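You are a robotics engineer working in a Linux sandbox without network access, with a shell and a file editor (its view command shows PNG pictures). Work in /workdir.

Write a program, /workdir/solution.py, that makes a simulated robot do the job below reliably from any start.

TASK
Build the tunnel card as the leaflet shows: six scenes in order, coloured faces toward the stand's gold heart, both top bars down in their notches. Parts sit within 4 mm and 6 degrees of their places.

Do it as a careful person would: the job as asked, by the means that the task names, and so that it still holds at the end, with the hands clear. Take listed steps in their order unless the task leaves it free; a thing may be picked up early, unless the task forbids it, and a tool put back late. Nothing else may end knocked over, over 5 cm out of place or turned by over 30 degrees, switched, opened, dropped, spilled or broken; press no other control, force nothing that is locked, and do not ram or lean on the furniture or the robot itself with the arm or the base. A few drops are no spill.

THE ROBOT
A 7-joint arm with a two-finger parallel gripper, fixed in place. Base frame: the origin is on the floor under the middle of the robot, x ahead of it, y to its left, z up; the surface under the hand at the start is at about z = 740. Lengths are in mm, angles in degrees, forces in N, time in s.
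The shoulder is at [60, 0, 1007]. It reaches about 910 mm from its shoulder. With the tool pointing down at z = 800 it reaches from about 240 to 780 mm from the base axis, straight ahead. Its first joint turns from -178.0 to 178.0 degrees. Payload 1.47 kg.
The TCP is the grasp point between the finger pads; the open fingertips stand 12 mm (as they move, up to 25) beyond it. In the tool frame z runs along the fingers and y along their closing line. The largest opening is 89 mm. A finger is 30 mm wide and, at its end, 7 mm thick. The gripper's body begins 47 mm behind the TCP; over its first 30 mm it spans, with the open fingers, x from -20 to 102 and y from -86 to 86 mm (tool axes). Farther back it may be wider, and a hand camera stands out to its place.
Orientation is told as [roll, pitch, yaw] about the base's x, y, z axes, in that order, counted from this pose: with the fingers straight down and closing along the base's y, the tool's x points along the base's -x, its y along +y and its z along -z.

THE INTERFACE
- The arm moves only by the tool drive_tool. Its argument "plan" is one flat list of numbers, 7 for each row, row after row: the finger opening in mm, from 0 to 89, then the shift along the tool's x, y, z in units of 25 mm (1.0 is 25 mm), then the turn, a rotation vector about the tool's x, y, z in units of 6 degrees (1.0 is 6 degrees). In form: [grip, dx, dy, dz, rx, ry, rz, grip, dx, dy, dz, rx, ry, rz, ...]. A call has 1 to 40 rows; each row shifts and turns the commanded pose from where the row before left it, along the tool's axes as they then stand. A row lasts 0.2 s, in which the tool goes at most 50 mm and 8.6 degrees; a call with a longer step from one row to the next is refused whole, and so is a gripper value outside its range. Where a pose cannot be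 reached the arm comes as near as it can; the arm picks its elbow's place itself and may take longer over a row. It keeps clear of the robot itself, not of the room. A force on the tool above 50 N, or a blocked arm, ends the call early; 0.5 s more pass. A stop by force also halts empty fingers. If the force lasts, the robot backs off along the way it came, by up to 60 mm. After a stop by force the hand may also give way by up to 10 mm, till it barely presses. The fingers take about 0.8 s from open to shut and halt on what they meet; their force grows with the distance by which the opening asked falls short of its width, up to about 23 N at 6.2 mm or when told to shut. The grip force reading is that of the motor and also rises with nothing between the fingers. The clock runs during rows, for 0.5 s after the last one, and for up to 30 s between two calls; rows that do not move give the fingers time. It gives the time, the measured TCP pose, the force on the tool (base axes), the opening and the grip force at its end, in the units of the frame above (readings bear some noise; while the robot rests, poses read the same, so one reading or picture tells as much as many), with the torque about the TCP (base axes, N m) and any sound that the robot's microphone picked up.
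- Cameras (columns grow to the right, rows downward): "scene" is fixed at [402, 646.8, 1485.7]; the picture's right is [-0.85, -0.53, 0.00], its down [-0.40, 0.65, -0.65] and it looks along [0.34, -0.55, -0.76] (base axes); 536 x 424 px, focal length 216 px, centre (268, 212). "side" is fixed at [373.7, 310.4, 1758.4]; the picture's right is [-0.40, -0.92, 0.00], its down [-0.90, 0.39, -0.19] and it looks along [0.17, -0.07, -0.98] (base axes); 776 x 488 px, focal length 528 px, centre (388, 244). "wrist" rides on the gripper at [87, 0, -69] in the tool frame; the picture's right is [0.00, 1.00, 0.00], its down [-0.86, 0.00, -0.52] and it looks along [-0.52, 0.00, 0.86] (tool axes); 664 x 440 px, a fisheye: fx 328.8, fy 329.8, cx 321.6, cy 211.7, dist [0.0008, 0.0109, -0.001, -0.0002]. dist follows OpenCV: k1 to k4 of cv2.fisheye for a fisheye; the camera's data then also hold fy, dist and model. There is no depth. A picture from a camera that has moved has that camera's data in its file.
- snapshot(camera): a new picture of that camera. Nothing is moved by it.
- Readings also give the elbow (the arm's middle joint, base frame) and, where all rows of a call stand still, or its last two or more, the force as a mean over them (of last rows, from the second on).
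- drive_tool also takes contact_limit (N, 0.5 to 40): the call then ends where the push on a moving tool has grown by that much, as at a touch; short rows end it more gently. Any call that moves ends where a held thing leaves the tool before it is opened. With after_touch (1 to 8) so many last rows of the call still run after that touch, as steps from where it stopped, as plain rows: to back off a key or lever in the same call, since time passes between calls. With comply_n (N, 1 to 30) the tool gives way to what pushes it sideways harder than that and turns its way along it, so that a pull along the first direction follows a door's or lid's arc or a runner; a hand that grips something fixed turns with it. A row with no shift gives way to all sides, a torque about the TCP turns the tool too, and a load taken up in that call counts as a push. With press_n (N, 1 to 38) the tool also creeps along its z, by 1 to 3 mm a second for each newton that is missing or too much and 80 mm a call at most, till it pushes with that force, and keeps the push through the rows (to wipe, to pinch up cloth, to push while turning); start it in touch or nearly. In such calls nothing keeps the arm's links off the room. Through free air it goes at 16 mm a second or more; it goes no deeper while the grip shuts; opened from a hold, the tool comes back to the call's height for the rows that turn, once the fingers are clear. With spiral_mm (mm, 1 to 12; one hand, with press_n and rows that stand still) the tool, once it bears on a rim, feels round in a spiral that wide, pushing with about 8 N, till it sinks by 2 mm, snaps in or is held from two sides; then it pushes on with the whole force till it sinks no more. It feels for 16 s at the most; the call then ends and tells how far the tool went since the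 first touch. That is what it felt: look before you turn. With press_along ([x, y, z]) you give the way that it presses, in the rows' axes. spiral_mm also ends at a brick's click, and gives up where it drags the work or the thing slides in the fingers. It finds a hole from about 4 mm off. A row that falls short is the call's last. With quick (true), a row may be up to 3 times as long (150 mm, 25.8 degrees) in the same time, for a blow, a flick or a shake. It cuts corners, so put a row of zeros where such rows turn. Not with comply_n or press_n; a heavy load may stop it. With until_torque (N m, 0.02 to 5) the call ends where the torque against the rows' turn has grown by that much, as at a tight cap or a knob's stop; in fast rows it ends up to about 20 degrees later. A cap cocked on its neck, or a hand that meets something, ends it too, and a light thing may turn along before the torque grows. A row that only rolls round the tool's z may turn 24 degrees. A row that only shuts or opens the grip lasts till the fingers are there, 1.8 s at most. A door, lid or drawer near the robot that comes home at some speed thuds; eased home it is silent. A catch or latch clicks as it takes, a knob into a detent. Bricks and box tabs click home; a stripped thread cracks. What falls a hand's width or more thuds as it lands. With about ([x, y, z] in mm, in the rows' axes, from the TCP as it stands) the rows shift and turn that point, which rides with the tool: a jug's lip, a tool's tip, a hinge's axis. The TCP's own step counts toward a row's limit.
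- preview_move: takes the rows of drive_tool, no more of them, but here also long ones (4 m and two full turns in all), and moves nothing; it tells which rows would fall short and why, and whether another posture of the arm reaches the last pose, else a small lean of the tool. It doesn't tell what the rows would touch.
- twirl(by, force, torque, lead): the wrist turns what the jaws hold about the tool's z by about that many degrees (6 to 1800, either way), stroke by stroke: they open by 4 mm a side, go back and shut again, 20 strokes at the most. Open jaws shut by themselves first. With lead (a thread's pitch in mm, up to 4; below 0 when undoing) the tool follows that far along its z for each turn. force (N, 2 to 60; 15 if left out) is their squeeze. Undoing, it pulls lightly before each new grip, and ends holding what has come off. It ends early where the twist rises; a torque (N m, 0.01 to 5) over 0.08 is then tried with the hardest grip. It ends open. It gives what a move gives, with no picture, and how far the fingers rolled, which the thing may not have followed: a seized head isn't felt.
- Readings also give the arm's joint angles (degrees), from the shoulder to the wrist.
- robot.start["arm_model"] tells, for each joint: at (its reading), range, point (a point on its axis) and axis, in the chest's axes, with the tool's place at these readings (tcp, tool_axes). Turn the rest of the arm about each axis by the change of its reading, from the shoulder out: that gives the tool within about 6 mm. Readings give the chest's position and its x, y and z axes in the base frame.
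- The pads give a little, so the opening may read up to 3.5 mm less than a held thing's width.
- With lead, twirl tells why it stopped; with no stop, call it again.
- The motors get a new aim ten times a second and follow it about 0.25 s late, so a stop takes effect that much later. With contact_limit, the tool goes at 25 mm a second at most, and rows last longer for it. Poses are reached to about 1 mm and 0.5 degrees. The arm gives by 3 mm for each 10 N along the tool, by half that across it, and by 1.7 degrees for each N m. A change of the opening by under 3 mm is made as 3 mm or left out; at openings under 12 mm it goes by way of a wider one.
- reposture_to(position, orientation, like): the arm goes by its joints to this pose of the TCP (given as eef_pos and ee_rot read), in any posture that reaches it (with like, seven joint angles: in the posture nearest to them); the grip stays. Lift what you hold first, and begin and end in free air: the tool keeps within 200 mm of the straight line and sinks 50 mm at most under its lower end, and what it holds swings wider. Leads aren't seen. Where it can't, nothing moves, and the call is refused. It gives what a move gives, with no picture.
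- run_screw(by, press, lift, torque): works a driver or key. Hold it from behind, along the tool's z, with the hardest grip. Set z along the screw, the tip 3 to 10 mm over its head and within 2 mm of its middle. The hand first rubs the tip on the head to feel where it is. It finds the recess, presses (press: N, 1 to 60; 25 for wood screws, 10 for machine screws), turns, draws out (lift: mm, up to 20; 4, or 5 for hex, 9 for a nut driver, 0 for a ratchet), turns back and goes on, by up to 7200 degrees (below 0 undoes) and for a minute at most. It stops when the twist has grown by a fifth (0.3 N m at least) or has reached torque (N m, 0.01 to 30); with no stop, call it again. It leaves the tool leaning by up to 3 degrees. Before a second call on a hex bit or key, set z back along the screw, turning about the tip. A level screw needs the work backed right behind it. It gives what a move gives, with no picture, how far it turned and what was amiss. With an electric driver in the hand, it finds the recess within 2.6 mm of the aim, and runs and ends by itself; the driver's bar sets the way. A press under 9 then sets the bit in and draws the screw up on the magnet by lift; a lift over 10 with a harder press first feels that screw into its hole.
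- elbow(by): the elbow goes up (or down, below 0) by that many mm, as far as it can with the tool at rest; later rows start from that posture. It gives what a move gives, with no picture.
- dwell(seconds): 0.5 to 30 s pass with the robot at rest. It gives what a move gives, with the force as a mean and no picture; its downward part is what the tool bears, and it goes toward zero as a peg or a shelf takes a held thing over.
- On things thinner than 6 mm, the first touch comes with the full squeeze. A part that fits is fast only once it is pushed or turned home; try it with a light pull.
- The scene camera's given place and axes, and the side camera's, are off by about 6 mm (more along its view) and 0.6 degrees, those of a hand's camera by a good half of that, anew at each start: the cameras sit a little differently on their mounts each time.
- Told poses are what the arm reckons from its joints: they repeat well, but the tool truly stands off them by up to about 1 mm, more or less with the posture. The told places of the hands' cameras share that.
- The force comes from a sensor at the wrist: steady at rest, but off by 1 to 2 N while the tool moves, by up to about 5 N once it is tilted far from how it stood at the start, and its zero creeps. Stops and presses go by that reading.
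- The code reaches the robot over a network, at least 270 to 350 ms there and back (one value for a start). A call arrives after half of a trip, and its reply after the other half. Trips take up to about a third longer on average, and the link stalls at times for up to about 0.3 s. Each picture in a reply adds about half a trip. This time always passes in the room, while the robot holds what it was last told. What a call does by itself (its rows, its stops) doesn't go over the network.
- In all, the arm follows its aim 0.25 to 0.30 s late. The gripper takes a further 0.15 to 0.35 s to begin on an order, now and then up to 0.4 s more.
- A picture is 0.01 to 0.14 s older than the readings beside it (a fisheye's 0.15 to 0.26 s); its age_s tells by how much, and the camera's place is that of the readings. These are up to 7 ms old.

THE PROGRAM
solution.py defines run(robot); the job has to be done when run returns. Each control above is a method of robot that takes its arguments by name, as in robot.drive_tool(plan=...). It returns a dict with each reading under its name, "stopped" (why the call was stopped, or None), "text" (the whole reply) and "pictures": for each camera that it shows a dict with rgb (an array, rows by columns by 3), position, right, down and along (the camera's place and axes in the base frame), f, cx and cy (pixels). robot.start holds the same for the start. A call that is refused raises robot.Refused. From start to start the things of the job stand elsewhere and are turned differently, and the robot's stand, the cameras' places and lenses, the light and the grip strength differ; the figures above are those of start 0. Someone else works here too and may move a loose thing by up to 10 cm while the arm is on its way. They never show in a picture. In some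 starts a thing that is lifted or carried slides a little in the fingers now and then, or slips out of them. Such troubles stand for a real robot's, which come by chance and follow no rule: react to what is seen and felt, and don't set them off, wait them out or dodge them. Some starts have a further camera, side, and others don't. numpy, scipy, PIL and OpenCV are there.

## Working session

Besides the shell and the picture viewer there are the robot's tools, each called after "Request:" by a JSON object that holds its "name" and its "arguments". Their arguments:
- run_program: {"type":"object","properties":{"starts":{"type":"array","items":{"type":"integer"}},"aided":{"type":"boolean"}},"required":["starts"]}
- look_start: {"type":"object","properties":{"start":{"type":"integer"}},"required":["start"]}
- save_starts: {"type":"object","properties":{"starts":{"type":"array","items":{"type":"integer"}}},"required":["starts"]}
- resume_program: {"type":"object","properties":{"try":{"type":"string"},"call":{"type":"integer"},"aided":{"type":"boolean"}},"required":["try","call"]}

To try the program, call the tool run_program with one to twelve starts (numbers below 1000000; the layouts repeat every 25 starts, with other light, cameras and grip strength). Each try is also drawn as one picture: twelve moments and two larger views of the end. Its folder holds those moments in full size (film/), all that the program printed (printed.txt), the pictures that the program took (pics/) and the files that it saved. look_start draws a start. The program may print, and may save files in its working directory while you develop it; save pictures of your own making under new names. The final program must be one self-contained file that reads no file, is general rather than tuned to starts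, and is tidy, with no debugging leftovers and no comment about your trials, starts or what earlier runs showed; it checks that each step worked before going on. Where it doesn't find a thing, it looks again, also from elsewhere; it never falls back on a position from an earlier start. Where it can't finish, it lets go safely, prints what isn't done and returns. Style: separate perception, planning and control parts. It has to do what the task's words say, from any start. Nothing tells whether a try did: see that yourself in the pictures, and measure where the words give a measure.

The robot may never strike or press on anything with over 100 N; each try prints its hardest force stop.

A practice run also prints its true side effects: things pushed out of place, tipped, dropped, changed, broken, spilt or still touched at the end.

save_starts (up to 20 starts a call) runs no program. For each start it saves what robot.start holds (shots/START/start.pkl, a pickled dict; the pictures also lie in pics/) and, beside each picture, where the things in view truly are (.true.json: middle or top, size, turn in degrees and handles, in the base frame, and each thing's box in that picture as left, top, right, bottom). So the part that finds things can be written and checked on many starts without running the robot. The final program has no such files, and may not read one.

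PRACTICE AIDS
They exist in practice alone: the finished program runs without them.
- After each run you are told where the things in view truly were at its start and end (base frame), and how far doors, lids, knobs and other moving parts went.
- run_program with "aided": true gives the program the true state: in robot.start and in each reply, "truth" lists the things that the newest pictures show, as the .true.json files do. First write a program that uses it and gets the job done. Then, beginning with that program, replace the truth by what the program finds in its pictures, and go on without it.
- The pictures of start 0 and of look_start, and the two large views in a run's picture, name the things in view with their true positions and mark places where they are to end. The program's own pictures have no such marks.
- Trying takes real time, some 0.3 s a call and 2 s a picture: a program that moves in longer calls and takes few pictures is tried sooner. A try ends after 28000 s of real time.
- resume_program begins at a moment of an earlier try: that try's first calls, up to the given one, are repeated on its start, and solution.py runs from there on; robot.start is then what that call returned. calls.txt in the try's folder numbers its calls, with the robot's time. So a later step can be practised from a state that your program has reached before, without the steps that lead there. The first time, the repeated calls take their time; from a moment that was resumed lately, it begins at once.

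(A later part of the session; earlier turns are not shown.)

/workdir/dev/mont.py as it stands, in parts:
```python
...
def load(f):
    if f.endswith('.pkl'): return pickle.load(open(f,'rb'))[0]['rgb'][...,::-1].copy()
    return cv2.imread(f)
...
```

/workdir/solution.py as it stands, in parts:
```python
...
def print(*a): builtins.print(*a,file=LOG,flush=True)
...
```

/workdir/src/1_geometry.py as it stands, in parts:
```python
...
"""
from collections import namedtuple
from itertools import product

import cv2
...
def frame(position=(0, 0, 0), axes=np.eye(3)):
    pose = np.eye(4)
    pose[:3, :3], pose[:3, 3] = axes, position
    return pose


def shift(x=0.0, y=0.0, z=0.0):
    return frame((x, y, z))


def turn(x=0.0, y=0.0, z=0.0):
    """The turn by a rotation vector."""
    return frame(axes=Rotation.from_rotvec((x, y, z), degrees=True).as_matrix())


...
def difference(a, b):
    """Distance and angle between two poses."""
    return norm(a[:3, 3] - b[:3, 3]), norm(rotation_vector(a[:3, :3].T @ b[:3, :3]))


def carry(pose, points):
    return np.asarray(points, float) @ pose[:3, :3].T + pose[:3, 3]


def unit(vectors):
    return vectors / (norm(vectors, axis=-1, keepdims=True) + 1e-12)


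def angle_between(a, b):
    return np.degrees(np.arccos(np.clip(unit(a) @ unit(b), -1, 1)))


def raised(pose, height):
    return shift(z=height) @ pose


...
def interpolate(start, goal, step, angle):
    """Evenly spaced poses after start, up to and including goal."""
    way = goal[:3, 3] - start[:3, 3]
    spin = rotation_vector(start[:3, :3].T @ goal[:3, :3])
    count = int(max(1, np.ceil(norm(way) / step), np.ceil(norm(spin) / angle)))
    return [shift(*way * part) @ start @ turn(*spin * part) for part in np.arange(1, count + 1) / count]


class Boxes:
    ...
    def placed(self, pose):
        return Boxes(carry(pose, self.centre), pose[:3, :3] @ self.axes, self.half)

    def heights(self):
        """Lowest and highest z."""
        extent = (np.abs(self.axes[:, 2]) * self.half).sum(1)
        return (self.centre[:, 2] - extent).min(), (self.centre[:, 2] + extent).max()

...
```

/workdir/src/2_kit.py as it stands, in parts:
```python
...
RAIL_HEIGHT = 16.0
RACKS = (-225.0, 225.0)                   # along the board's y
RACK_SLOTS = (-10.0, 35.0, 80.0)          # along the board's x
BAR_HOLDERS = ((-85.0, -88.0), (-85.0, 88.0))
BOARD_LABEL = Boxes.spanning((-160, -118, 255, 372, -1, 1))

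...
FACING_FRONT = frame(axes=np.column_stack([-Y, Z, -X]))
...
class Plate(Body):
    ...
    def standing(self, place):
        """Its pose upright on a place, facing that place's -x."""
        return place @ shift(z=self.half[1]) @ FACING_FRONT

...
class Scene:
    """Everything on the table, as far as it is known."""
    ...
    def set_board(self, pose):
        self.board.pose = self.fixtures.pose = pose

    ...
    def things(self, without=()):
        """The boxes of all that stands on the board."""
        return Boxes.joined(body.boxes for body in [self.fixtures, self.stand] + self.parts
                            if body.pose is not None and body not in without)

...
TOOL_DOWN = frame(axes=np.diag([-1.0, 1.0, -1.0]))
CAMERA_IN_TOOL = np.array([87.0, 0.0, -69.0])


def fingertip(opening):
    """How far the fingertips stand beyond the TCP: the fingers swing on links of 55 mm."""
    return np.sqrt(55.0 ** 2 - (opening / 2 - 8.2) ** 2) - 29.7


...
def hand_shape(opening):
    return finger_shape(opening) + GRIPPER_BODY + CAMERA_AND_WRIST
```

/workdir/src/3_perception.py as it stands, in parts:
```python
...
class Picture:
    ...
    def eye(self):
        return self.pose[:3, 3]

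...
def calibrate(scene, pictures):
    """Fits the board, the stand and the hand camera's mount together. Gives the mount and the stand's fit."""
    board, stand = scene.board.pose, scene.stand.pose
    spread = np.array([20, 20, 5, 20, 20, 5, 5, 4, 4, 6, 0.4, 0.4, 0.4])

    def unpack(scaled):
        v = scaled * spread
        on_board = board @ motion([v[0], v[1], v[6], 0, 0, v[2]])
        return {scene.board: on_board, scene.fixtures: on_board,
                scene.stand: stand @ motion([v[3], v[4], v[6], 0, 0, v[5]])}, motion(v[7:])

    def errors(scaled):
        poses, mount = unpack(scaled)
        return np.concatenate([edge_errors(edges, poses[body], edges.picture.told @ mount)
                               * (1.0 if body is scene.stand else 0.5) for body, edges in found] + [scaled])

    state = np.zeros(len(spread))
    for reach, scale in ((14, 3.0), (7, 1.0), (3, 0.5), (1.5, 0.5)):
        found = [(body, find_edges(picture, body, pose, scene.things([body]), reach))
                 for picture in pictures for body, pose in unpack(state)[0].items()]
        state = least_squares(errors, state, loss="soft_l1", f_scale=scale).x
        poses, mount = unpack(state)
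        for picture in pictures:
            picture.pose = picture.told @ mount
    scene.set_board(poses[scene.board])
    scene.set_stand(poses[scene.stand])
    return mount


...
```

```bash
cd /workdir && cat solution.py && cat dev/load.py dev/t6.py dev/base.py
```

```text
import numpy as np, time, pickle
from scipy.spatial.transform import Rotation as Rot
R0=np.diag([-1.,1,-1])
def rpy(r,p,y): return Rot.from_euler('xyz',[r,p,y],degrees=True).as_matrix()@R0
def Rx(a): return Rot.from_euler('x',a,degrees=True).as_matrix()
def Ry(a): return Rot.from_euler('y',a,degrees=True).as_matrix()
def Rz(a): return Rot.from_euler('z',a,degrees=True).as_matrix()
class A:
    def __init__(s,robot):
        s.r=robot; s.last=robot.start; s.grip=s.last['gripper_width']
    @property
    def p(s): return np.array(s.last['eef_pos'],float)
    @property
    def R(s): return rpy(*s.last['ee_rot'])
    def rows(s,p,R,grip,step=35,turn=7,p0=None,Ra=None):
        p0=s.p if p0 is None else p0; Ra=s.R if Ra is None else Ra
        rv=Rot.from_matrix(Ra.T@R).as_rotvec(degrees=True)
        n=int(max(1,np.ceil(np.linalg.norm(p-p0)/step),np.ceil(np.linalg.norm(rv)/turn)))
        out=[];Rc=Ra
        for i in range(n):
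            out.append([grip,*(Rc.T@(p-p0)/n/25),*(rv/n/6)])
            Rc=Rc@Rot.from_rotvec(rv/n,degrees=True).as_matrix()
        return out
    def go(s,p,R,grip=None,step=35,turn=7,still=0,**k):
        if grip is not None: s.grip=grip
        p=np.array(p,float)
        rows=s.rows(p,R,s.grip,step,turn)+[[s.grip,0,0,0,0,0,0]]*still
        for i in range(0,len(rows),40):
            s.last=s.r.drive_tool(plan=[float(x) for r in rows[i:i+40] for x in r],**k)
        e=s.p-p; er=Rot.from_matrix(s.R@R.T).as_rotvec(degrees=True)
        if s.last['stopped']: print('   stop',s.last['time'],s.p,s.last['stopped'][:60],s.last['contact_force'])
        return s.last
LOG=open('log.txt','w')
import builtins
def print(*a): builtins.print(*a,file=LOG,flush=True)
def run(robot):
    np.set_printoptions(suppress=True)
    a=A(robot)
    T={}
    def note(r):
        for t in r.get('truth') or []:
            if 'bar' in t['name']: continue
            T[t['name'].split()[0]]=t
    note(robot.start)
    sky=np.array(T['sky']['centre']); c=np.array([sky[0]+23,sky[1]+225,0.]); c0=c.copy()
    def shot(name,what=None,pic=False):
        r=a.last
        if pic:
            r=robot.snapshot(camera='wrist')
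            pickle.dump((r['pictures']['wrist'],a.last['eef_pos'],a.last['ee_rot'],r.get('truth')),open(name+'.pkl','wb'))
        note(r)
        ts=[t for t in r['truth'] if what and t['name'].startswith(what)]
        if ts:
            t=min(ts,key=lambda t:np.linalg.norm(t['centre']-a.p))
            print('T',a.last['time'],name,t['centre'],t['yaw'],t['tilt'],'rel',(np.array(t['centre'])-a.p).round(1),'w',a.last['gripper_width'],a.last['gripper_force'])
        return r
    D=rpy(0,0,-90)
    az=np.degrees(np.arctan2(c[1],c[0]-180))
    a.last=robot.reposture_to(position=list(c+[-120,0,1050]),orientation=[0,0,-30],like=[az,0,0,110,0,70,-110])
    a.grip=0
    a.go(a.p,a.R,still=5); shot('o0',pic=True)
    for i,(yaw,rx,ry,d) in enumerate([(-90,0,0,[0,-20,930]),(-90,30,0,[0,-40,930]),(-90,-25,0,[0,-20,930]),(-180,0,0,[-30,0,930]),(-270,0,0,[0,20,930]),(-180,0,-25,[-90,0,960])]):
        a.go(c+d,Ry(ry)@Rx(rx)@rpy(0,0,yaw)); shot(f'c{i}',pic=True)
    pv=robot.preview_move(plan=[0,0,0,1,0,0,0, 0,20,0,0,0,0,0, 0,-20,0,0,0,0,0]); print(pv)
    pv=robot.preview_move(plan=[0,0,0,1,0,0,0, 0,0,0,0,0,0,25,0,0,0,0,0,0,25]); print(pv)
    pv=robot.preview_move(plan=[0,0,0,1,0,0,0]); print(pv)
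    a.go(c+[0,0,930],D,grip=20); shot('o1','grooved',True)
    for k,name in enumerate(['sky','mountain','forest','cottage','garden','window']):
        p=np.array(T[name]['centre'],float)
        tilt=30 if np.hypot(p[0]-60,p[1])>695 else 0
        R=Rx(tilt)@D; zt=R[:,2]
        a.go([a.p[0],a.p[1],960],a.R)
        a.go([p[0]-90,p[1]-30,950],Ry(-15)@R,grip=0); shot(name+'_face',name,True)
        a.go([p[0]-30,p[1]-30,950],R,grip=20); shot(name+'_look',name,True)
        p=np.array(T[name]['centre'],float)
        if T[name]['tilt']>5: continue
        x=c0[0]-25+45*round((p[0]-c0[0]+25)/45)
        off=-10 if tilt else 0
        tip=np.array([x,p[1]+off,854-(28 if tilt else 34)]); g=tip-24.7*zt
        a.go(g+[0,0,50],R); a.go(g,R,step=10)
        a.go(g,R,grip=0,still=5); shot(name+'_grip',name,True)
        a.go(g+[0,0,25],R,step=8); shot(name+'_25',name)
        def lost():
            if a.last['gripper_width']<1:
                a.go(a.p,a.R,still=6); shot(name+'_LOST',name,True); return True
        if lost(): continue
        a.go(g+[0,0,120],R,step=20); shot(name+'_up',name,True)
        if lost(): continue
        c=np.array(T['grooved']['centre'],float)*[1,1,0]
        h=np.array([c[0]+55-22*k,c[1]+off,0])+[0,0,tip[2]+22]-24.7*zt
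        a.go(h+[0,0,98],R,step=25); shot(name+'_over',name)
        if lost(): continue
        a.go(h+[0,0,40],R,step=20); shot(name+'_pre',name,True)
        if lost(): continue
        a.go(h+[0,0,-1],R,step=4,contact_limit=8); shot(name+'_in',name,True)
        a.go(a.p,R,grip=13,still=4)
        a.go(a.p+[0,0,60],R,step=12); shot(name+'_out',name,True)
    for k,s in enumerate((-1,1)):
        a.go([a.p[0],a.p[1],960],a.R)
        g=np.array([c0[0]-145,c0[1]+88*s,781-22+24.7])
        a.go(g+[0,0,160],D,grip=25);a.go(g+[0,0,60],D); shot(f'bar{k}_look','notched',True)
        a.go(g,D,step=10);a.go(g,D,grip=0,still=5); shot(f'bar{k}_grip','notched')
        a.go(g+[0,0,25],D,step=8);a.go(g+[0,0,150],D,step=20); shot(f'bar{k}_up','notched')
        def lost():
            if a.last['gripper_width']<1:
                a.go(a.p,a.R,still=6); shot(f'bar{k}_LOST','notched',True); return True
        if lost(): continue
        R=rpy(0,0,180); h=np.array([c[0],c[1]+45*s,876+13-22+24.7])
        a.go(h+[0,0,45],R,step=25)
        if lost(): continue
        a.go(h+[0,0,27],R,step=10); shot(f'bar{k}_pre','notched',True)
        if lost(): continue
        a.go(h+[0,0,10],R,step=4,contact_limit=8); shot(f'bar{k}_in','notched')
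        a.go(a.p,R,grip=20,still=4)
        a.go(a.p+[0,0,50],R,step=12); shot(f'bar{k}_out','notched',True)
    shot('end','grooved')
    a.go([a.p[0],a.p[1],960],a.R,grip=0)
    a.go(c0+[-25,-225,960],D)
    for i,(yaw,rx,d) in enumerate([(-90,0,[-25,-290,830]),(-90,-30,[-25,-300,800]),(-90,-30,[-145,-170,790]),(-90,20,[-145,-160,810]),(-180,0,[-190,-100,820]),(-180,0,[-70,-250,830])]):
        a.go(a.p*[1,1,0]+[0,0,950],a.R); R=Rx(rx)@rpy(0,0,yaw)
        a.go((c0+d)*[1,1,0]+[0,0,950],R)
        a.go(c0+d,R,step=15,contact_limit=5); shot(f'f{i}',pic=True)
    a.go(a.p*[1,1,0]+[0,0,730],a.R,step=4,contact_limit=4); print(a.last)
    a.go(a.p+[0,0,100],a.R); print(a.last['text'])
    print('END')
import glob,pickle,sys,time
exec(''.join(open(f).read() for f in sorted(glob.glob('/workdir/src/[0-9]_*.py'))))
np.set_printoptions(suppress=True,legacy='1.25',linewidth=160,precision=2)
def tool(p,r): return frame(p,Rotation.from_euler('xyz',r,degrees=True).as_matrix())@TOOL_DOWN
def loadp(f,mount=np.eye(4),w=0):
    d=pickle.load(open(f,'rb')); T=tool(d[1],d[2])
    pic=Picture(d[0],mount,(finger_shape(w)+GRIPPER_BODY).placed(T)); pic.tool=T; pic.truth=d[3] if len(d)>3 else None
    return pic
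def six(T): return np.r_[T[:3,3],rotation_vector(T[:3,:3])]
PAL={'teal':(150,150,0),'grey':(128,128,128),'timber':(20,90,160),'navy':(160,0,0),'purple':(200,0,150),'green':(0,160,0),'red':(0,0,255),'pink':(200,150,255),'yellow':(0,255,255)}
def labels(pic): return np.array([PAL[n] for n,_,_ in HUES],np.uint8)[pic.hue]
def draw(pic,boxes,im=None,col=(0,255,255),s=1):
    if im is None: im=cv2.resize(pic.rgb[...,::-1].astype(np.uint8),None,fx=s,fy=s,interpolation=cv2.INTER_CUBIC)
    P,_=boxes.edge_samples(3.0)
    for u in pic.project(P):
        if np.isfinite(u).all() and abs(u).max()<2000: cv2.circle(im,(int(round((u[0]+.5)*s-.5)),int(round((u[1]+.5)*s-.5))),0,col,-1)
    return im
def sheet(ims,cols,f='/workdir/pics/a.png',sc=1):
    ims=list(ims)
    while len(ims)%cols: ims.append(np.zeros_like(ims[0]))
    im=np.vstack([np.hstack(ims[i:i+cols]) for i in range(0,len(ims),cols)])
    cv2.imwrite(f,cv2.resize(im,None,fx=sc,fy=sc,interpolation=cv2.INTER_AREA))
exec(open('load.py').read())
d='../runs/011_start19/'
P=[loadp(d+n+'.pkl') for n in ['o0','c0','c1','c3','c4','c5']]
sc=Scene(); t=time.time()
b,size=find_board(P[:1]); print(six(b),size)
sc.set_board(shift(4,-5)@b)
for bar,h in zip(sc.bars,BAR_HOLDERS): bar.pose=bar.standing(sc.board.pose@shift(*h))
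identify_cards(sc,P[:1]); print([(c.name,None if c.pose is None else six(c.pose)[:3]) for c in sc.cards],time.time()-t)
sc.stand.pose=search_stand(sc,P[:1],X); print(six(sc.stand.pose),time.time()-t)
m=calibrate(sc,P); print(six(m),six(sc.stand.pose),six(sc.board.pose),time.time()-t)
np.save('m19.npy',m)
print(shows_heart(sc,P,sc.stand.pose),shows_heart(sc,P,sc.stand.pose@turn(z=180)))
identify_cards(sc,[P[0],P[5]])
for bar,h in zip(sc.bars,BAR_HOLDERS): bar.pose=bar.standing(sc.board.pose@shift(*h))
for p in P: f=track_stand(sc,[p]); print(six(f.pose),f[1:])
ims=[draw(P[5],sc.things()+BOARD_LABEL.placed(sc.board.pose)+sc.board.boxes+sc.table.placed(sc.board.pose),s=2)]
for c in sc.cards:
    n=c.name.split()[0]
    for k in ('face','look'):
        p=loadp(d+f'{n}_{k}.pkl',m,0 if k=='face' else 20); t=time.time()
        f=fit_standing(sc,c,[p],c.pose); print(n,k,six(f.pose)[:3],carry(f.pose,[0,-52.5,0]),f[1:],round(time.time()-t,2))
    c.pose=f.pose
    for k in ('grip','up','pre'):
        p=loadp(d+f'{n}_{k}.pkl',m,2)
        if k=='grip': hold=inv(p.tool)@c.standing(shift(*carry(f.pose,[0,-52.5,0])))
        pose=p.tool@hold; px=find_held_corner(p,c,pose)
        print('   ',k,px,p.project(carry(pose,outer_corner(p,c,pose))))
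        if k=='pre':
            p.hand=p.hand+c.shape.placed(pose); f=track_stand(sc,[p]); print('    stand',six(f.pose),f[1:])
    c.pose=sc.stand.pose@c.seat;c.seated=True
for i,c in enumerate(sc.bars):
    p=loadp(d+f'bar{i}_look.pkl',m,25);f=fit_standing(sc,c,[p],c.pose); print(c.name,six(f.pose)[:3],f[1:])
    p=loadp(d+f'bar{i}_pre.pkl',m,6);f=track_stand(sc,[p]); print('    stand',six(f.pose),f[1:])
    c.pose=sc.stand.pose@c.seat;c.seated=True
sheet(ims,1)
import numpy as np, time, pickle
from scipy.spatial.transform import Rotation as Rot
R0=np.diag([-1.,1,-1])
def rpy(r,p,y): return Rot.from_euler('xyz',[r,p,y],degrees=True).as_matrix()@R0
def Rx(a): return Rot.from_euler('x',a,degrees=True).as_matrix()
def Ry(a): return Rot.from_euler('y',a,degrees=True).as_matrix()
def Rz(a): return Rot.from_euler('z',a,degrees=True).as_matrix()
class A:
    def __init__(s,robot):
        s.r=robot; s.last=robot.start; s.grip=s.last['gripper_width']
    @property
    def p(s): return np.array(s.last['eef_pos'],float)
    @property
    def R(s): return rpy(*s.last['ee_rot'])
    def rows(s,p,R,grip,step=35,turn=7,p0=None,Ra=None):
        p0=s.p if p0 is None else p0; Ra=s.R if Ra is None else Ra
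        rv=Rot.from_matrix(Ra.T@R).as_rotvec(degrees=True)
        n=int(max(1,np.ceil(np.linalg.norm(p-p0)/step),np.ceil(np.linalg.norm(rv)/turn)))
        out=[];Rc=Ra
        for i in range(n):
            out.append([grip,*(Rc.T@(p-p0)/n/25),*(rv/n/6)])
            Rc=Rc@Rot.from_rotvec(rv/n,degrees=True).as_matrix()
        return out
    def go(s,p,R,grip=None,step=35,turn=7,still=0,**k):
        if grip is not None: s.grip=grip
        p=np.array(p,float)
        rows=s.rows(p,R,s.grip,step,turn)+[[s.grip,0,0,0,0,0,0]]*still
        for i in range(0,len(rows),40):
            s.last=s.r.drive_tool(plan=[float(x) for r in rows[i:i+40] for x in r],**k)
        e=s.p-p; er=Rot.from_matrix(s.R@R.T).as_rotvec(degrees=True)
        print('go',p.round(1),'err',e.round(1),er.round(1),'t',s.last['time'],'F',s.last['contact_force'],'w',s.last['gripper_width'],'j',s.last['joint angles'],s.last['stopped'],list(s.last.get('pictures',{})))
        return s.last
```

View /workdir/start0/pics/000_side.png

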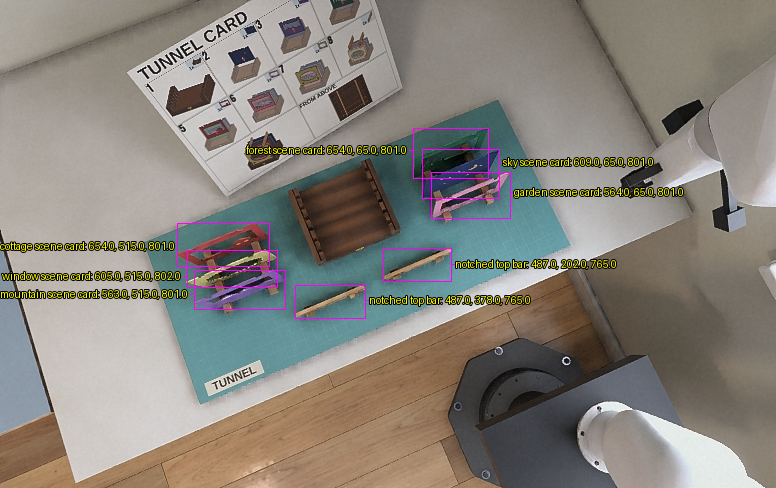

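```bash
cd /workdir && ls runs && ls runs/011_start19 | head -80 && tail -30 runs/011_start19/log.txt | cut -c1-1500 && grep -n "would fall\|in reach" runs/011_start19/log.txt | cut -c1-900; python -c "
import pickle
d=pickle.load(open('shots/0/start.pkl','rb'))
print({k:(v if k not in ('pictures','text') else type(v)) for k,v in d.items()})
print({k:{a:(b if a!='rgb' else b.shape) for a,b in v.items()} for k,v in d['pictures'].items()})
"
```

```text
002_start1
004_start14
005_start14
006_start14
007_start0
008_start0
008_start1
008_start12
008_start2
008_start4
008_start5
008_start8
008_start9
009_start0
009_start10
009_start11
009_start13
009_start15
009_start16
009_start17
009_start18
009_start19
009_start3
009_start6
009_start7
010_start4
011_start19
bar0_look.pkl
bar0_out.pkl
bar0_pre.pkl
bar1_look.pkl
bar1_out.pkl
bar1_pre.pkl
c0.pkl
c1.pkl
c2.pkl
c3.pkl
c4.pkl
c5.pkl
calls.txt
cottage_face.pkl
cottage_grip.pkl
cottage_in.pkl
cottage_look.pkl
cottage_out.pkl
cottage_pre.pkl
cottage_up.pkl
f0.pkl
f1.pkl
f2.pkl
f3.pkl
f4.pkl
f5.pkl
film
film.png
forest_face.pkl
forest_grip.pkl
forest_in.pkl
forest_look.pkl
forest_out.pkl
forest_pre.pkl
forest_up.pkl
garden_face.pkl
garden_grip.pkl
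garden_in.pkl
garden_look.pkl
garden_out.pkl
garden_pre.pkl
garden_up.pkl
log.txt
mountain_face.pkl
mountain_grip.pkl
mountain_in.pkl
mountain_look.pkl
mountain_out.pkl
mountain_pre.pkl
mountain_up.pkl
o0.pkl
o1.pkl
pics
printed.txt
sky_face.pkl
sky_grip.pkl
sky_in.pkl
sky_look.pkl
sky_out.pkl
sky_pre.pkl
sky_up.pkl
solution.py
window_face.pkl
window_grip.pkl
window_in.pkl
window_look.pkl
window_out.pkl
window_pre.pkl
window_up.pkl
T 204.0 window_in [527.0, 241.0, 823.0] -90.0 0 rel [ -0.1   0.6 -43.8] w 1.7 23.8
T 208.3 window_out [527.0, 241.0, 823.0] -90.0 0 rel [   0.     0.4 -104.5] w 12.8 0.1
T 213.2 bar0_look [437.0, 152.0, 765.0] 0.0 0 rel [ -0.6   0.9 -78.8] w 24.8 0.1
T 218.1 bar0_grip [437.0, 152.0, 765.0] 0.0 0 rel [  0.2  -0.3 -18.2] w 6.1 27.7
T 222.1 bar0_up [436.0, 152.0, 916.0] 0.0 0 rel [ -0.1  -0.4 -17.9] w 6.1 27.2
T 226.8 bar0_pre [581.0, 196.0, 901.0] -90.0 0 rel [ -0.3   0.4 -17.6] w 6.1 27.4
T 229.3 bar0_in [582.0, 195.0, 883.0] -90.0 0 rel [  0.    0.3 -18.7] w 6.1 27.5
T 233.1 bar0_out [582.0, 195.0, 873.0] -90.0 0 rel [  0.    0.4 -78.8] w 19.9 0.0
T 239.7 bar1_look [437.0, 328.0, 765.0] 0.0 0 rel [ -0.4   0.5 -78.7] w 24.8 0.0
T 244.6 bar1_grip [437.0, 328.0, 765.0] 0.0 0 rel [  0.2  -0.2 -19.5] w 6.1 27.5
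T 248.5 bar1_up [437.0, 327.0, 914.0] 0.0 0 rel [  0.3  -0.2 -19.8] w 6.1 27.5
T 253.3 bar1_pre [581.0, 285.0, 899.0] -90.0 0 rel [ -0.5   0.3 -18.7] w 6.1 27.9
T 255.7 bar1_in [582.0, 286.0, 883.0] -90.0 0 rel [ -0.1   0.2 -19.3] w 6.1 27.4
T 259.5 bar1_out [582.0, 285.0, 873.0] -90.0 0 rel [  0.5  -0.1 -78.9] w 19.9 0.2
T 259.5 end [582.0, 240.0, 775.0] -90.0 0 rel [   0.5  -45.1 -176.9] w 19.9 0.2
   stop 334.5 [512.7  -9.4 773.3] stopped in row 17: the force on the tool changed by as much  [0.1, 0.2, 0.7]
{'stopped': "stopped in row 17: the force on the tool changed by as much as was asked; the commanded pose now lies on the row's line, as far along as the tool got", 'text': "time: 334.5\neef_pos: [512.7, -9.4, 773.3]\nee_rot: [0.0, 0.1, 179.9]\ncontact_force: [0.1, 0.2, 0.7]\nwrist_torque: [-0.01, 0.07, 0.0]\ngripper_width: 0.0\ngripper_force: 22.0\njoint angles: [24.7, 18.3, -25.2, 132.1, 14.6, 32.0, -11.7]\nelbow: [194.1, 37.0, 1269.9]\njoints allow a turn about the tool's z of: [220.0, -220.0]\nchest position: [0.1, -0.1, 1007.0]\nchest axes: [[1.0, 0.0, 0.0], [0.0, 1.0, 0.0], [0.0, 0.0, 1.0]]\nstopped in row 17: the force on the tool changed by as much as was asked; the commanded pose now lies on the row's line, as far along as the tool got", 'time': 334.5, 'eef_pos': [512.7, -9.4, 773.3], 'ee_rot': [0.0, 0.1, 179.9], 'contact_force': [0.1, 0.2, 0.7], 'wrist_torque': [-0.01, 0.07, 0.0], 'gripper_width': 0.0, 'gripper_force': 22.0, 'joint angles': [24.7, 18.3, -25.2, 132.1, 14.6, 32.0, -11.7], 'elbow': [194.1, 37.0, 1269.9], "joints allow a turn about the tool's z of": [220.0, -220.0], 'chest position': [0.1, -0.1, 1007.0], 'chest axes': [[1.0, 0.0, 0.0], [0.0, 1.0, 0.0], [0.0, 0.0, 1.0]], 'stopped in row 17': "the force on the tool changed by as much as was asked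; the commanded pose now lies on the row's line, as far along as the tool got", 'truth': [{'name': 'sky scene card', 'centre': [637.0, 240.0, 823.0], 'size': [144.0, 2.0, 105.0], 'yaw': -90.0, 'tilt': 0, 'foot_top
time: 336.0
eef_pos: [511.9, -10.3, 873.0]
ee_rot: [0.0, 0.2, 179.9]
contact_force: [-0.1, -0.4, -0.5]
wrist_torque: [0.05, -0.02, 0.01]
gripper_width: 0.0
gripper_force: 22.2
joint angles: [27.5, 4.3, -29.1, 129.2, 2.9, 46.9, -3.3]
elbow: [131.9, 9.1, 1296.1]
joints allow a turn about the tool's z of: [180.0, -170.0]
chest position: [0.1, -0.1, 1007.0]
chest axes: [[1.0, 0.0, 0.0], [0.0, 1.0, 0.0], [0.0, 0.0, 1.0]]
END
1:{'stopped': None, 'text': 'would fall short: row 2, 3 (row 2: the arm is stretched; short by 188.0 mm and 0.0 degrees; another posture of the arm reaches the last pose)', 'would fall short': 'row 2, 3 (row 2: the arm is stretched; short by 188.0 mm and 0.0 degrees; another posture of the arm reaches the last pose)', 'truth': [{'name': 'sky scene card', 'centre': [559.0, 15.0, 801.0], 'size': [144.0, 2.0, 105.0], 'yaw': -90.0, 'tilt': 2, 'foot_top_z': [749.0, 854.0]}, {'name': 'mountain scene card', 'centre': [514.0, 465.0, 801.0], 'size': [144.0, 2.0, 105.0], 'yaw': -90.0, 'tilt': 2, 'foot_top_z': [749.0, 854.0]}, {'name': 'forest scene card', 'centre': [604.0, 15.0, 801.0], 'size': [144.0, 2.0, 105.0], 'yaw': -90.0, 'tilt': 2, 'foot_top_z': [749.0, 854.0]}, {'name': 'cottage scene card', 'centre': [604.0, 465.0, 801.0], 'size': [144.0, 2.0, 105.0], 'yaw': -90.0, 'tilt': 2, 'foot_top_z
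2:{'stopped': None, 'text': "would fall short: row 3 (row 3: the arm would meet the robot's body; short by 0.0 mm and 129.0 degrees; another posture of the arm reaches the last pose)", 'would fall short': "row 3 (row 3: the arm would meet the robot's body; short by 0.0 mm and 129.0 degrees; another posture of the arm reaches the last pose)", 'truth': [{'name': 'sky scene card', 'centre': [559.0, 15.0, 801.0], 'size': [144.0, 2.0, 105.0], 'yaw': -90.0, 'tilt': 2, 'foot_top_z': [749.0, 854.0]}, {'name': 'mountain scene card', 'centre': [514.0, 465.0, 801.0], 'size': [144.0, 2.0, 105.0], 'yaw': -90.0, 'tilt': 2, 'foot_top_z': [749.0, 854.0]}, {'name': 'forest scene card', 'centre': [604.0, 15.0, 801.0], 'size': [144.0, 2.0, 105.0], 'yaw': -90.0, 'tilt': 2, 'foot_top_z': [749.0, 854.0]}, {'name': 'cottage scene card', 'centre': [604.0, 465.0, 801.0], 'size': [144.0, 2.0, 105.0], 'yaw': -90.0
3:{'stopped': None, 'text': 'every row is in reach', 'every row is in reach': '', 'truth': [{'name': 'sky scene card', 'centre': [559.0, 15.0, 801.0], 'size': [144.0, 2.0, 105.0], 'yaw': -90.0, 'tilt': 2, 'foot_top_z': [749.0, 854.0]}, {'name': 'mountain scene card', 'centre': [514.0, 465.0, 801.0], 'size': [144.0, 2.0, 105.0], 'yaw': -90.0, 'tilt': 2, 'foot_top_z': [749.0, 854.0]}, {'name': 'forest scene card', 'centre': [604.0, 15.0, 801.0], 'size': [144.0, 2.0, 105.0], 'yaw': -90.0, 'tilt': 2, 'foot_top_z': [749.0, 854.0]}, {'name': 'cottage scene card', 'centre': [604.0, 465.0, 801.0], 'size': [144.0, 2.0, 105.0], 'yaw': -90.0, 'tilt': 2, 'foot_top_z': [749.0, 854.0]}, {'name': 'garden scene card', 'centre': [514.0, 15.0, 801.0], 'size': [144.0, 2.0, 105.0], 'yaw': -90.0, 'tilt': 2, 'foot_top_z': [749.0, 854.0]}, {'name': 'window scene card', 'centre': [555.0, 465.0, 802.0], 'size':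 
{'stopped': None, 'text': <class 'str'>, 'time': 0.0, 'eef_pos': [440.9, -140.7, 1033.0], 'ee_rot': [0.0, -0.1, 0.0], 'contact_force': [0.0, 0.0, 0.0], 'wrist_torque': [0.0, 0.0, 0.0], 'gripper_width': 88.8, 'gripper_force': 0.0, 'joint angles': [-45.1, -15.3, 22.0, 120.7, 6.0, 73.6, 154.5], 'elbow': [51.9, 35.8, 1301.9], 'chest position': [0.0, 0.0, 1007.0], 'chest axes': [[1.0, 0.0004, 0.0], [-0.0004, 1.0, 0.0], [0.0, 0.0, 1.0]], 'pictures': <class 'dict'>, 'arm_model': {'at': [-45.12, -15.34, 22.01, 120.73, 5.96, 73.57, 154.46], 'range': [[-175.0, 175.0], [-116.0, 118.0], [-175.0, 175.0], [-3.0, 181.0], [-175.0, 175.0], [-95.0, 178.0], [-175.0, 175.0]], 'point': [[60.0, 0.0, 0.0], [60.0, 0.0, 0.0], [5.3, 54.9, 282.6], [52.4, 35.5, 295.4], [372.0, -108.1, 272.8], [372.0, -108.1, 272.8], [440.7, -140.8, 175.9]], 'axis': [[0.0, 0.0, 1.0], [0.7086, 0.7056, 0.0], [-0.1866, 0.1874, 0.9644], [0.4019, 0.9103, -0.0991], [0.866, -0.4131, -0.2819], [0.4307, 0.9025, 0.0005], [0.001, 0.0, -1.0]], 'slides': [False, False, False, False, False, False, False], 'tcp': [440.9, -140.8, 26.1], 'tool_axes': [[-1.0, -0.0005, -0.001], [-0.0005, 1.0, 0.0], [0.001, 0.0, -1.0]]}}
{'scene': {'position': array([ 402. ,  646.8, 1485.7]), 'right': array([-0.8478, -0.5303,  0.    ]), 'down': array([-0.4047,  0.6471, -0.6461]), 'along': array([ 0.3426, -0.5478, -0.7632]), 'f': 215.5, 'cx': 268.0, 'cy': 212.0, 'age_s': 0.051, 'rgb': (424, 536, 3)}, 'wrist': {'position': array([ 353.6, -140.4, 1102.1]), 'right': array([2.e-04, 1.e+00, 0.e+00]), 'down': array([ 8.548e-01, -2.000e-04,  5.189e-01]), 'along': array([ 5.189e-01, -1.000e-04, -8.548e-01]), 'f': 328.8, 'cx': 321.6, 'cy': 211.7, 'fy': 329.8, 'dist': array([ 0.0008,  0.0109, -0.001 , -0.0002]), 'model': 'fisheye', 'age_s': 0.194, 'rgb': (440,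 664, 3)}, 'side': {'position': array([ 373.7,  310.4, 1758.4]), 'right': array([-0.3969, -0.9179,  0.    ]), 'down': array([-0.9018,  0.3899, -0.1862]), 'along': array([ 0.1709, -0.0739, -0.9825]), 'f': 527.7, 'cx': 388.0, 'cy': 244.0, 'age_s': 0.044, 'rgb': (488, 776, 3)}}
```

```bash
cd /workdir && python - <<'EOF'
import re
p='src/1_geometry.py'; s=open(p).read()
s=s.replace("from collections import namedtuple\nfrom itertools import product\n","import heapq\nfrom collections import namedtuple\nfrom itertools import islice, product\n")
s=s.replace('''def raised(pose, height):''','''def bearing(vector):
    return np.degrees(np.arctan2(vector[1], vector[0]))


def raised(pose, height):''')
open(p,'w').write(s)
p='src/2_kit.py'; s=open(p).read()
s=s.replace("(-160, -118, 255, 372, -1, 1)","(-164, -124, 247, 369, -1, 1)")
s=s.replace("CAMERA_IN_TOOL = np.array([87.0, 0.0, -69.0])\n","")
open(p,'w').write(s)
p='src/3_perception.py'; s=open(p).read()
s=s.replace("together. Gives the mount and the stand's fit.","together, and gives the mount.")
open(p,'w').write(s)
EOF
cat > src/4_planning.py <<'EOF'
# ======================================================================================
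# Planning
# ======================================================================================

# The tool in the part's frame once it is held, and as the fingers shut; their opening before that,
# and the width between them after.
Grip = namedtuple("Grip", "in_part at_pick opening width depth")

# How a part is lowered into a place: from which height down to which, how deep the place is,
# and the offsets along and across the part that are tried when it meets the rim.
Fitting = namedtuple("Fitting", "hover stop depth offsets")
GROOVE = Fitting(44, -3, 30, ((0, 0), (2.5, 0), (-2.5, 0), (0, 1.5), (0, -1.5), (5, 0), (-5, 0), (0, 0)))
NOTCHES = Fitting(36, 10, 19, ((0, 0), (1.3, 0), (-1.3, 0), (0, 1.3), (0, -1.3), (2.6, 0), (-2.6, 0)))
SLOT = Fitting(40, -10, RAIL_HEIGHT, ((0, 0), (0, 1.2), (0, -1.2), (0, 2.4), (0, -2.4), (0, 0)))
SURFACE = Fitting(25, -8, np.inf, ((0, 0),))

Place = namedtuple("Place", "pose fitting")
Transfer = namedtuple("Transfer", "grip pick place")

FROM_TOP = frame(axes=np.column_stack([X, Z, -Y]))
RELEASE_PLAY = 11.0
STEEPEST_LEAN = 62.0


def tool_at(position, heading, lean=(0, 0)):
    """A tool pose with the camera on the heading's side, its back leaning by these angles toward x and y."""
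    return shift(*position) @ turn(-lean[1], lean[0]) @ turn(z=heading + 180) @ TOOL_DOWN


def stance(pose):
    """Position, heading and lean of a tool pose, with the heading that the wrist can turn to."""
    lean = -unit(pose[:2, 2]) * leaning(pose)
    twist = bearing(pose[:3, 0] @ turn(-lean[1], lean[0])[:3, :3]) - bearing(pose[:3, 3])
    return np.r_[pose[:3, 3], bearing(pose[:3, 3]) + (twist + 180) % 360 - 180, lean]


def leaning(pose):
    return angle_between(pose[:3, 2], -Z)


def twisting(pose):
    return abs(stance(pose)[3] - bearing(pose[:3, 3]))


def backed_off(pose, distance):
    return pose @ shift(z=-distance)


def straightened(part):
    """The pose that a part takes in upright fingers, if it stands almost upright; else its pose as it is."""
    normal, foot = part.pose[:3, 2], carry(part.pose, (0, -part.half[1], 0))
    if angle_between(part.pose[:3, 1], Z) > 5:
        return part.pose
    return part.standing(shift(*foot) @ turn(z=bearing(-normal)))


def pinch(part, edge, along, slant, depth, side, pitch, play):
    """A grip on both faces, entering over an edge; with a pitch, one finger scoops under that edge."""
    thickness, tip = 2 * part.half[2], fingertip(2 * part.half[2])
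    entry = turn(z=90 * edge) @ shift(along, part.half[(edge + 1) % 2]) @ turn(z=slant) @ FROM_TOP
    opening = depth * np.tan(np.radians(abs(pitch))) + thickness / np.cos(np.radians(pitch)) + 2 * play
    at_pick = entry @ shift(z=depth / 2) @ turn(x=pitch) @ shift(z=depth / 2 - tip)
    return Grip(entry @ shift(z=depth - tip) @ turn(z=side), at_pick @ turn(z=side), max(opening, 13), thickness, depth)


def clasp(bar, face, along, roll, side, play):
    """A grip on the long edges of a bar that lies on its face."""
    width, depth = 2 * bar.half[1], 2 * bar.half[2] - 1.2
    entry = shift(along) @ turn(x=face) @ shift(z=depth - bar.half[2])
    back = shift(z=-fingertip(width)) @ turn(z=side)
    return Grip(entry @ back, entry @ turn(x=roll) @ back, width + 2 * play, width, depth)


def grip_options(part, pose):
    """Every grip worth a thought for a part in this pose, as (cost, maker, arguments)."""
    depths = (34, 28, 22, 14, 9) if part.is_card else (22, 16, 11)
    for edge, slant, pitch in product(range(4), (0, -15, 15, -30, 30, -37, 37, -45, 45), range(-45, 46, 15)):
        lean = leaning(pose @ pinch(part, edge, 0, slant, 10, 0, pitch, 0).at_pick)
        if lean > STEEPEST_LEAN:
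            continue
        length, inward = part.half[edge % 2], np.sin(np.radians(slant))
        for share, depth, side, (play, tight) in product(
                (0, -0.2, 0.2, -0.36, 0.36, -0.6, 0.6, -0.85, 0.85, -1, 1), depths, (0, 180),
                ((9, 0), (5.5, 8)) if pitch == 0 else ((3.5, 0), (2, 8))):
            middle = abs(share * length + 0.7 * depth * inward)
            if middle < length - 4 and (pitch == 0 or depth <= 22):
                cost = depths[0] - depth + 0.5 * abs(pitch) + 0.15 * (abs(slant) + lean + middle) + tight
                yield cost, pinch, (part, edge, share * length, slant, depth, side, pitch, play)
    if not part.is_card:
        for face, along, roll, side, (play, tight) in product(
                (0, 180), (0, -22, 22, -44, 44), (0, -15, 15), (0, 180), ((7, 0), (3, 8))):
            yield 45 + 0.15 * abs(along) + 0.5 * abs(roll) + tight, clasp, (part, face, along, roll, side, play)


def is_scoop(grip):
    return difference(grip.in_part, grip.at_pick)[1] > 1


class Planner:
    """Finds views, routes, grips and places that are in reach and clear of the scene."""

    def __init__(self, scene, start):
        self.scene = scene
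        model = start["arm_model"]
        shoulder, elbow, wrist = np.array(model["point"])[[1, 3, 5]]
        self.shoulder = start["chest position"] + shoulder @ np.array(start["chest axes"])
        self.arm_length = norm(elbow - shoulder) + norm(wrist - elbow)
        self.hand_length = (model["tcp"] - wrist) @ model["axis"][6]
        self.wrist_offset = norm(np.cross(model["tcp"] - wrist, model["axis"][6]))

    def in_reach(self, *poses):
        for pose in poses:
            way = backed_off(pose, self.hand_length)[:3, 3] - self.shoulder
            stretch = np.hypot(way @ pose[:3, 2], norm(way @ pose[:3, :2]) - self.wrist_offset)
            if stretch > self.arm_length - 5 or norm(way[:2]) < 230 or twisting(pose) > 160:
                return False
        return True

    def above_all(self, pose, load, gap):
        """The pose, raised as far as needed for the load to pass over everything."""
        return raised(pose, max(0, self.scene.things().heights()[1] + gap - load.placed(pose).heights()[0]))

    def route(self, start, goal, load):
        """Poses from above the start to above the goal, with as much headroom as the reach allows."""
        level = [tool_at(v[:3], v[3], v[4:]) for v in np.linspace(stance(start), stance(goal), 6)]
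        for gap in (30, 22, 15):
            poses = [self.above_all(pose, load, gap) for pose in level]
            if self.in_reach(*poses):
                break
        return poses

    def viewpoint(self, spot, heading, lean, distance, load):
        """A pose that points the hand at a spot, leaning as asked or as the reach requires; None if there is none."""
        inward, obstacles = unit((self.shoulder - spot)[:2]), self.scene.obstacles()
        for extra, farther in product(sorted(range(-42, 49, 6), key=abs), (0, 30, 60)):
            pose = backed_off(tool_at(spot, heading, lean + extra * inward), distance + farther)
            way_in = interpolate(self.above_all(pose, load, 15), pose, 40, 90)
            if self.in_reach(self.above_all(pose, load, 15), pose) \
                    and min(load.placed(step).gap(obstacles) for step in way_in) >= 15:
                return pose
        return None

    def seats(self, part):
        """Its places in the stand; a bar fits either way round."""
        seat = self.scene.stand.pose @ part.seat
        return [Place(seat, GROOVE)] if part.is_card else [Place(seat @ turn(y=way), NOTCHES) for way in (0, 180)]

    def rests(self, part, grip):
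        """Places to put a part down and take it anew, as (cost, place); the cost counts the regrips to come."""
        board = self.scene.board.pose
        if part.is_card:
            return [(50 * abs(quarters) + way / 30,
                     Place(board @ shift(x, y, part.half[(quarters + 1) % 2]) @ turn(z=way) @ FACING_FRONT
                           @ turn(z=90 * quarters), SLOT))
                    for quarters, way, x, y in product((0, 1, -1, 2), (0, 180), RACK_SLOTS, RACKS)]
        if grip.width > 2 * part.half[2]:
            return [(0, Place(board @ shift(RACK_SLOTS[1], y, RAIL_HEIGHT + part.half[2]) @ turn(z=90) @ turn(y=way),
                              SURFACE)) for way, y in product((0, 180), RACKS)]
        # A bar held upside down is put down aslant, so that it comes to lie on its face.
        ways = ((0, np.eye(4)), (90, turn(z=180) @ turn(x=35)), (90, turn(z=180) @ turn(x=-35)))
        return [(cost, Place(part.standing(board @ shift(-85, y) @ turn(z=way)) @ upset, SURFACE))
                for (cost, upset), way, y in product(ways, (0, 180), (-300, -235, 235, 300))]

    def room_at(self, part, grip, place, start):
        """The hand's clearance when it lets go at a place; None if the place is taken or out of reach."""
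        goal, scene = place.pose @ grip.in_part, self.scene
        lowest = raised(goal, max(place.fitting.stop, 0))
        if leaning(goal) > 50 or not self.in_reach(lowest):
            return None
        if place.fitting in (SLOT, SURFACE) and part.shape.placed(place.pose).gap(scene.things([part, scene.fixtures])) < 12:
            return None
        hand = hand_shape(grip.width + RELEASE_PLAY)
        room = hand.placed(lowest).gap(scene.obstacles([part]))
        load = hand + part.shape.placed(inv(grip.in_part))
        return room if room > 0.5 and self.in_reach(*self.route(start, goal, load)) else None

    def best_place(self, part, grip, start, seat):
        """The best place for a part held with this grip, as (cost, place); None if there is none."""
        options = [(cost + 40, place) for cost, place in self.rests(part, grip)]
        if seat and not is_scoop(grip) and grip.depth >= 22:
            options += [(0, place) for place in self.seats(part)]
        options = [(cost + 0.02 * norm((place.pose - start)[:2, 3]) + 0.03 * twisting(place.pose @ grip.in_part), place)
                   for cost, place in options if leaning(place.pose @ grip.in_part) <= 50]
        for cost, place in sorted(options, key=lambda option: option[0]):
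            if self.room_at(part, grip, place, start) is not None:
                return cost, place
        return None

    def room_to_pick(self, part, pose, grip, obstacles):
        """The hand's clearance on its way to a grip and up again; None if that is barred or out of reach."""
        pick, hand = pose @ grip.at_pick, hand_shape(grip.opening)
        before = backed_off(pick, grip.depth + 12)
        if leaning(pick) > STEEPEST_LEAN or not self.in_reach(pick, before):
            return None
        room = hand.placed(pick).gap(obstacles)
        if room < 0.3 or hand.placed(grip.at_pick).gap(part.shape) < 1.5:
            return None
        entry = self.above_all(before, hand, 15)
        way_in = [backed_off(pick, grip.depth / 2), before] + interpolate(before, entry, 30, 90)
        way_out = interpolate(pick, self.above_all(pick, hand, 0), 30, 90)
        if not self.in_reach(entry) or min(hand.placed(step).gap(part.shape.placed(pose)) for step in way_in) < 1.5:
            return None
        room = min(room, *(hand.placed(step).gap(obstacles) for step in way_in + way_out))
        return room if room >= 0.3 else None

    def transfers(self, part, pose):
        """Ways to bring a part from this pose into its seat or nearer to that, the best first."""
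        obstacles = self.scene.obstacles([part])
        queue = [(cost, order, (make, arguments)) for order, (cost, make, arguments) in enumerate(grip_options(part, pose))]
        heapq.heapify(queue)
        while queue:
            cost, order, item = heapq.heappop(queue)
            if isinstance(item, Transfer):
                yield item
                continue
            grip = item[0](*item[1])
            pick, room = pose @ grip.at_pick, self.room_to_pick(part, pose, grip, obstacles)
            best = None if room is None else self.best_place(part, grip, pick, seat=True)
            if best is not None:
                cost += best[0] + 0.03 * twisting(pick) + 4 * max(0, 4 - room)
                heapq.heappush(queue, (cost, order, Transfer(grip, pick, best[1])))


EOF
cat > dev/t7.py <<'EOF'
exec(open('load.py').read())
start=pickle.load(open('../shots/0/start.pkl','rb'))
def nominal(S):
    sc=Scene(); sc.set_board(shift(S[0]-60,S[1],749)); sc.stand.pose=shift(*S,749)
    slots={'garden':(-10,-225),'sky':(35,-225),'forest':(80,-225),'mountain':(-10,225),'window':(35,225),'cottage':(80,225)}
    for c in sc.cards: c.pose=c.standing(sc.board.pose@shift(*slots[c.name.split()[0]]))
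    for bar,h in zip(sc.bars,BAR_HOLDERS): bar.pose=bar.standing(sc.board.pose@shift(*h))
    return sc,Planner(sc,start)
def tell(t): 
    return f"depth {t.grip.depth} open {t.grip.opening:.0f} scoop {difference(t.grip.in_part,t.grip.at_pick)[1]:.0f} at {t.grip.in_part[:2,3].round(0)} pick {stance(t.pick).round(0)} -> {t.place.fitting[:1]} {stance(t.place.pose@t.grip.in_part).round(0)}"
if __name__=='__main__' and sys.argv[0].endswith('t7.py'):
  for S in [(632,290),(682,190),(532,340),(532,190)]:
    sc,pl=nominal(S); print(S)
    for p in sc.parts:
        t0=time.time(); t=next(pl.transfers(p,straightened(p)))
        print(' ',p.name,tell(t),round(time.time()-t0,2))
        p.pose=sc.stand.pose@p.seat; p.seated=True
EOF
cd dev && python t7.py
```

```text
(632, 290)
  sky card depth 34 open 20 scoop 0 at [14. 43.] pick [607.  51. 845.  90.  -0.  -0.] -> (44,) [687. 276. 867.  90.  -0.  -0.] 1.23
  mountain card depth 34 open 20 scoop 0 at [61. 43.] pick [562. 454. 845.  90.  -0.  -0.] -> (44,) [665. 229. 867.  90.  -0.  -0.] 1.6
  forest card depth 34 open 20 scoop 0 at [ 0. 43.] pick [652.  65. 845.  90.  -0.  -0.] -> (44,) [643. 290. 867.  90.  -0.  -0.] 0.59
  cottage card depth 34 open 20 scoop 0 at [67. 45.] pick [652. 448. 846.  90.  -0. -30.] -> (44,) [621. 223. 868.  90.  -0. -30.] 2.31
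  garden card depth 34 open 20 scoop 0 at [ 0. 43.] pick [562.  65. 845.  90.  -0.  -0.] -> (44,) [599. 290. 867.  90.  -0.  -0.] 0.57
  window card depth 34 open 20 scoop 0 at [59. 44.] pick [607. 456. 845.  90.  -0. -15.] -> (44,) [577. 231. 867.  90.  -0. -15.] 1.99
  right bar depth 22 open 24 scoop 0 at [ 0. 19.] pick [487. 202. 784.  90.  -0.  -0.] -> (36,) [632. 245. 892.  -0.  -0.  -0.] 0.26
  left bar depth 22 open 24 scoop 0 at [ 0. 19.] pick [487. 378. 784.  90.  -0.  -0.] -> (36,) [632. 335. 892.  -0.  -0.  -0.] 0.25
(682, 190)
  sky card depth 34 open 20 scoop 0 at [-2. 44.] pick [657. -33. 845.  90.  -0. -15.] -> (44,) [737. 192. 867.  90.  -0. -15.] 2.88
  mountain card depth 34 open 20 scoop 0 at [26. 43.] pick [612. 389. 845.  90.  -0.  -0.] -> (44,) [715. 164. 867.  90.  -0.  -0.] 1.25
  forest card depth 34 open 20 scoop 0 at [ 0. 43.] pick [702. -35. 845.  90.  -0.  -0.] -> (44,) [693. 190. 867.  90.  -0.  -0.] 0.73
  cottage card depth 34 open 20 scoop 0 at [67. 45.] pick [702. 348. 846.  90.  -0. -30.] -> (44,) [671. 123. 868.  90.  -0. -30.] 2.87
  garden card depth 34 open 20 scoop 0 at [ 0. 43.] pick [612. -35. 845.  90.  -0.  -0.] -> (44,) [649. 190. 867.  90.  -0.  -0.] 0.48
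  window card depth 34 open 20 scoop 0 at [59. 44.] pick [657. 356. 845.  90.  -0. -15.] -> (44,) [627. 131. 867.  90.  -0. -15.] 1.97
  right bar depth 22 open 24 scoop 0 at [ 0. 19.] pick [537. 102. 784.  90.  -0.  -0.] -> (36,) [682. 145. 892.   0.  -0.  -0.] 0.15
  left bar depth 22 open 24 scoop 0 at [ 0. 19.] pick [537. 278. 784.  90.  -0.  -0.] -> (36,) [682. 235. 892.   0.  -0.  -0.] 0.19
(532, 340)
  sky card depth 34 open 20 scoop 0 at [ 0. 43.] pick [507. 115. 845.  90.  -0.  -0.] -> (44,) [587. 340. 867.  90.  -0.  -0.] 0.31
  mountain card depth 34 open 20 scoop 0 at [26. 43.] pick [462. 539. 845.  90.  -0.  -0.] -> (44,) [565. 314. 867.  90.  -0.  -0.] 0.5
  forest card depth 34 open 20 scoop 0 at [ 0. 43.] pick [552. 115. 845.  90.  -0.  -0.] -> (44,) [543. 340. 867.  90.  -0.  -0.] 0.3
  cottage card depth 34 open 20 scoop 0 at [59. 44.] pick [552. 506. 845.  90.  -0. -15.] -> (44,) [521. 281. 867.  90.  -0. -15.] 0.96
  garden card depth 34 open 20 scoop 0 at [ 0. 43.] pick [462. 115. 845.  90.  -0.  -0.] -> (44,) [499. 340. 867.  90.  -0.  -0.] 0.3
  window card depth 34 open 20 scoop 0 at [61. 43.] pick [507. 504. 845.  90.  -0.  -0.] -> (44,) [477. 279. 867.  90.  -0.  -0.] 0.83
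  right bar depth 22 open 24 scoop 0 at [ 0. 19.] pick [387. 252. 784.  90.  -0.  -0.] -> (36,) [532. 295. 892.   0.  -0.  -0.] 0.13
  left bar depth 22 open 24 scoop 0 at [ 0. 19.] pick [387. 428. 784.  90.  -0.  -0.] -> (36,) [532. 385. 892.   0.  -0.  -0.] 0.14
(532, 190)
  sky card depth 34 open 20 scoop 0 at [ 0. 43.] pick [507. -35. 845.  90.  -0.  -0.] -> (44,) [587. 190. 867.  90.  -0.  -0.] 0.39
  mountain card depth 34 open 20 scoop 0 at [ 0. 43.] pick [462. 415. 845.  90.  -0.  -0.] -> (44,) [565. 190. 867.  90.  -0.  -0.] 0.34
  forest card depth 34 open 20 scoop 0 at [ 0. 43.] pick [552. -35. 845.  90.  -0.  -0.] -> (44,) [543. 190. 867.  90.  -0.  -0.] 0.4
  cottage card depth 34 open 20 scoop 0 at [ 0. 43.] pick [552. 415. 845.  90.  -0.  -0.] -> (44,) [521. 190. 867.  90.  -0.  -0.] 0.35
  garden card depth 34 open 20 scoop 0 at [ 0. 43.] pick [462. -35. 845.  90.  -0.  -0.] -> (44,) [499. 190. 867.  90.  -0.  -0.] 0.39
  window card depth 34 open 20 scoop 0 at [ 0. 43.] pick [507. 415. 845.  90.  -0.  -0.] -> (44,) [477. 190. 867.  90.  -0.  -0.] 0.28
  right bar depth 22 open 24 scoop 0 at [ 0. 19.] pick [387. 102. 784.  90.  -0.  -0.] -> (36,) [532. 145. 892.   0.  -0.  -0.] 0.14
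  left bar depth 22 open 24 scoop 0 at [ 0. 19.] pick [387. 278. 784.  90.  -0.  -0.] -> (36,) [532. 235. 892.   0.  -0.  -0.] 0.14
```

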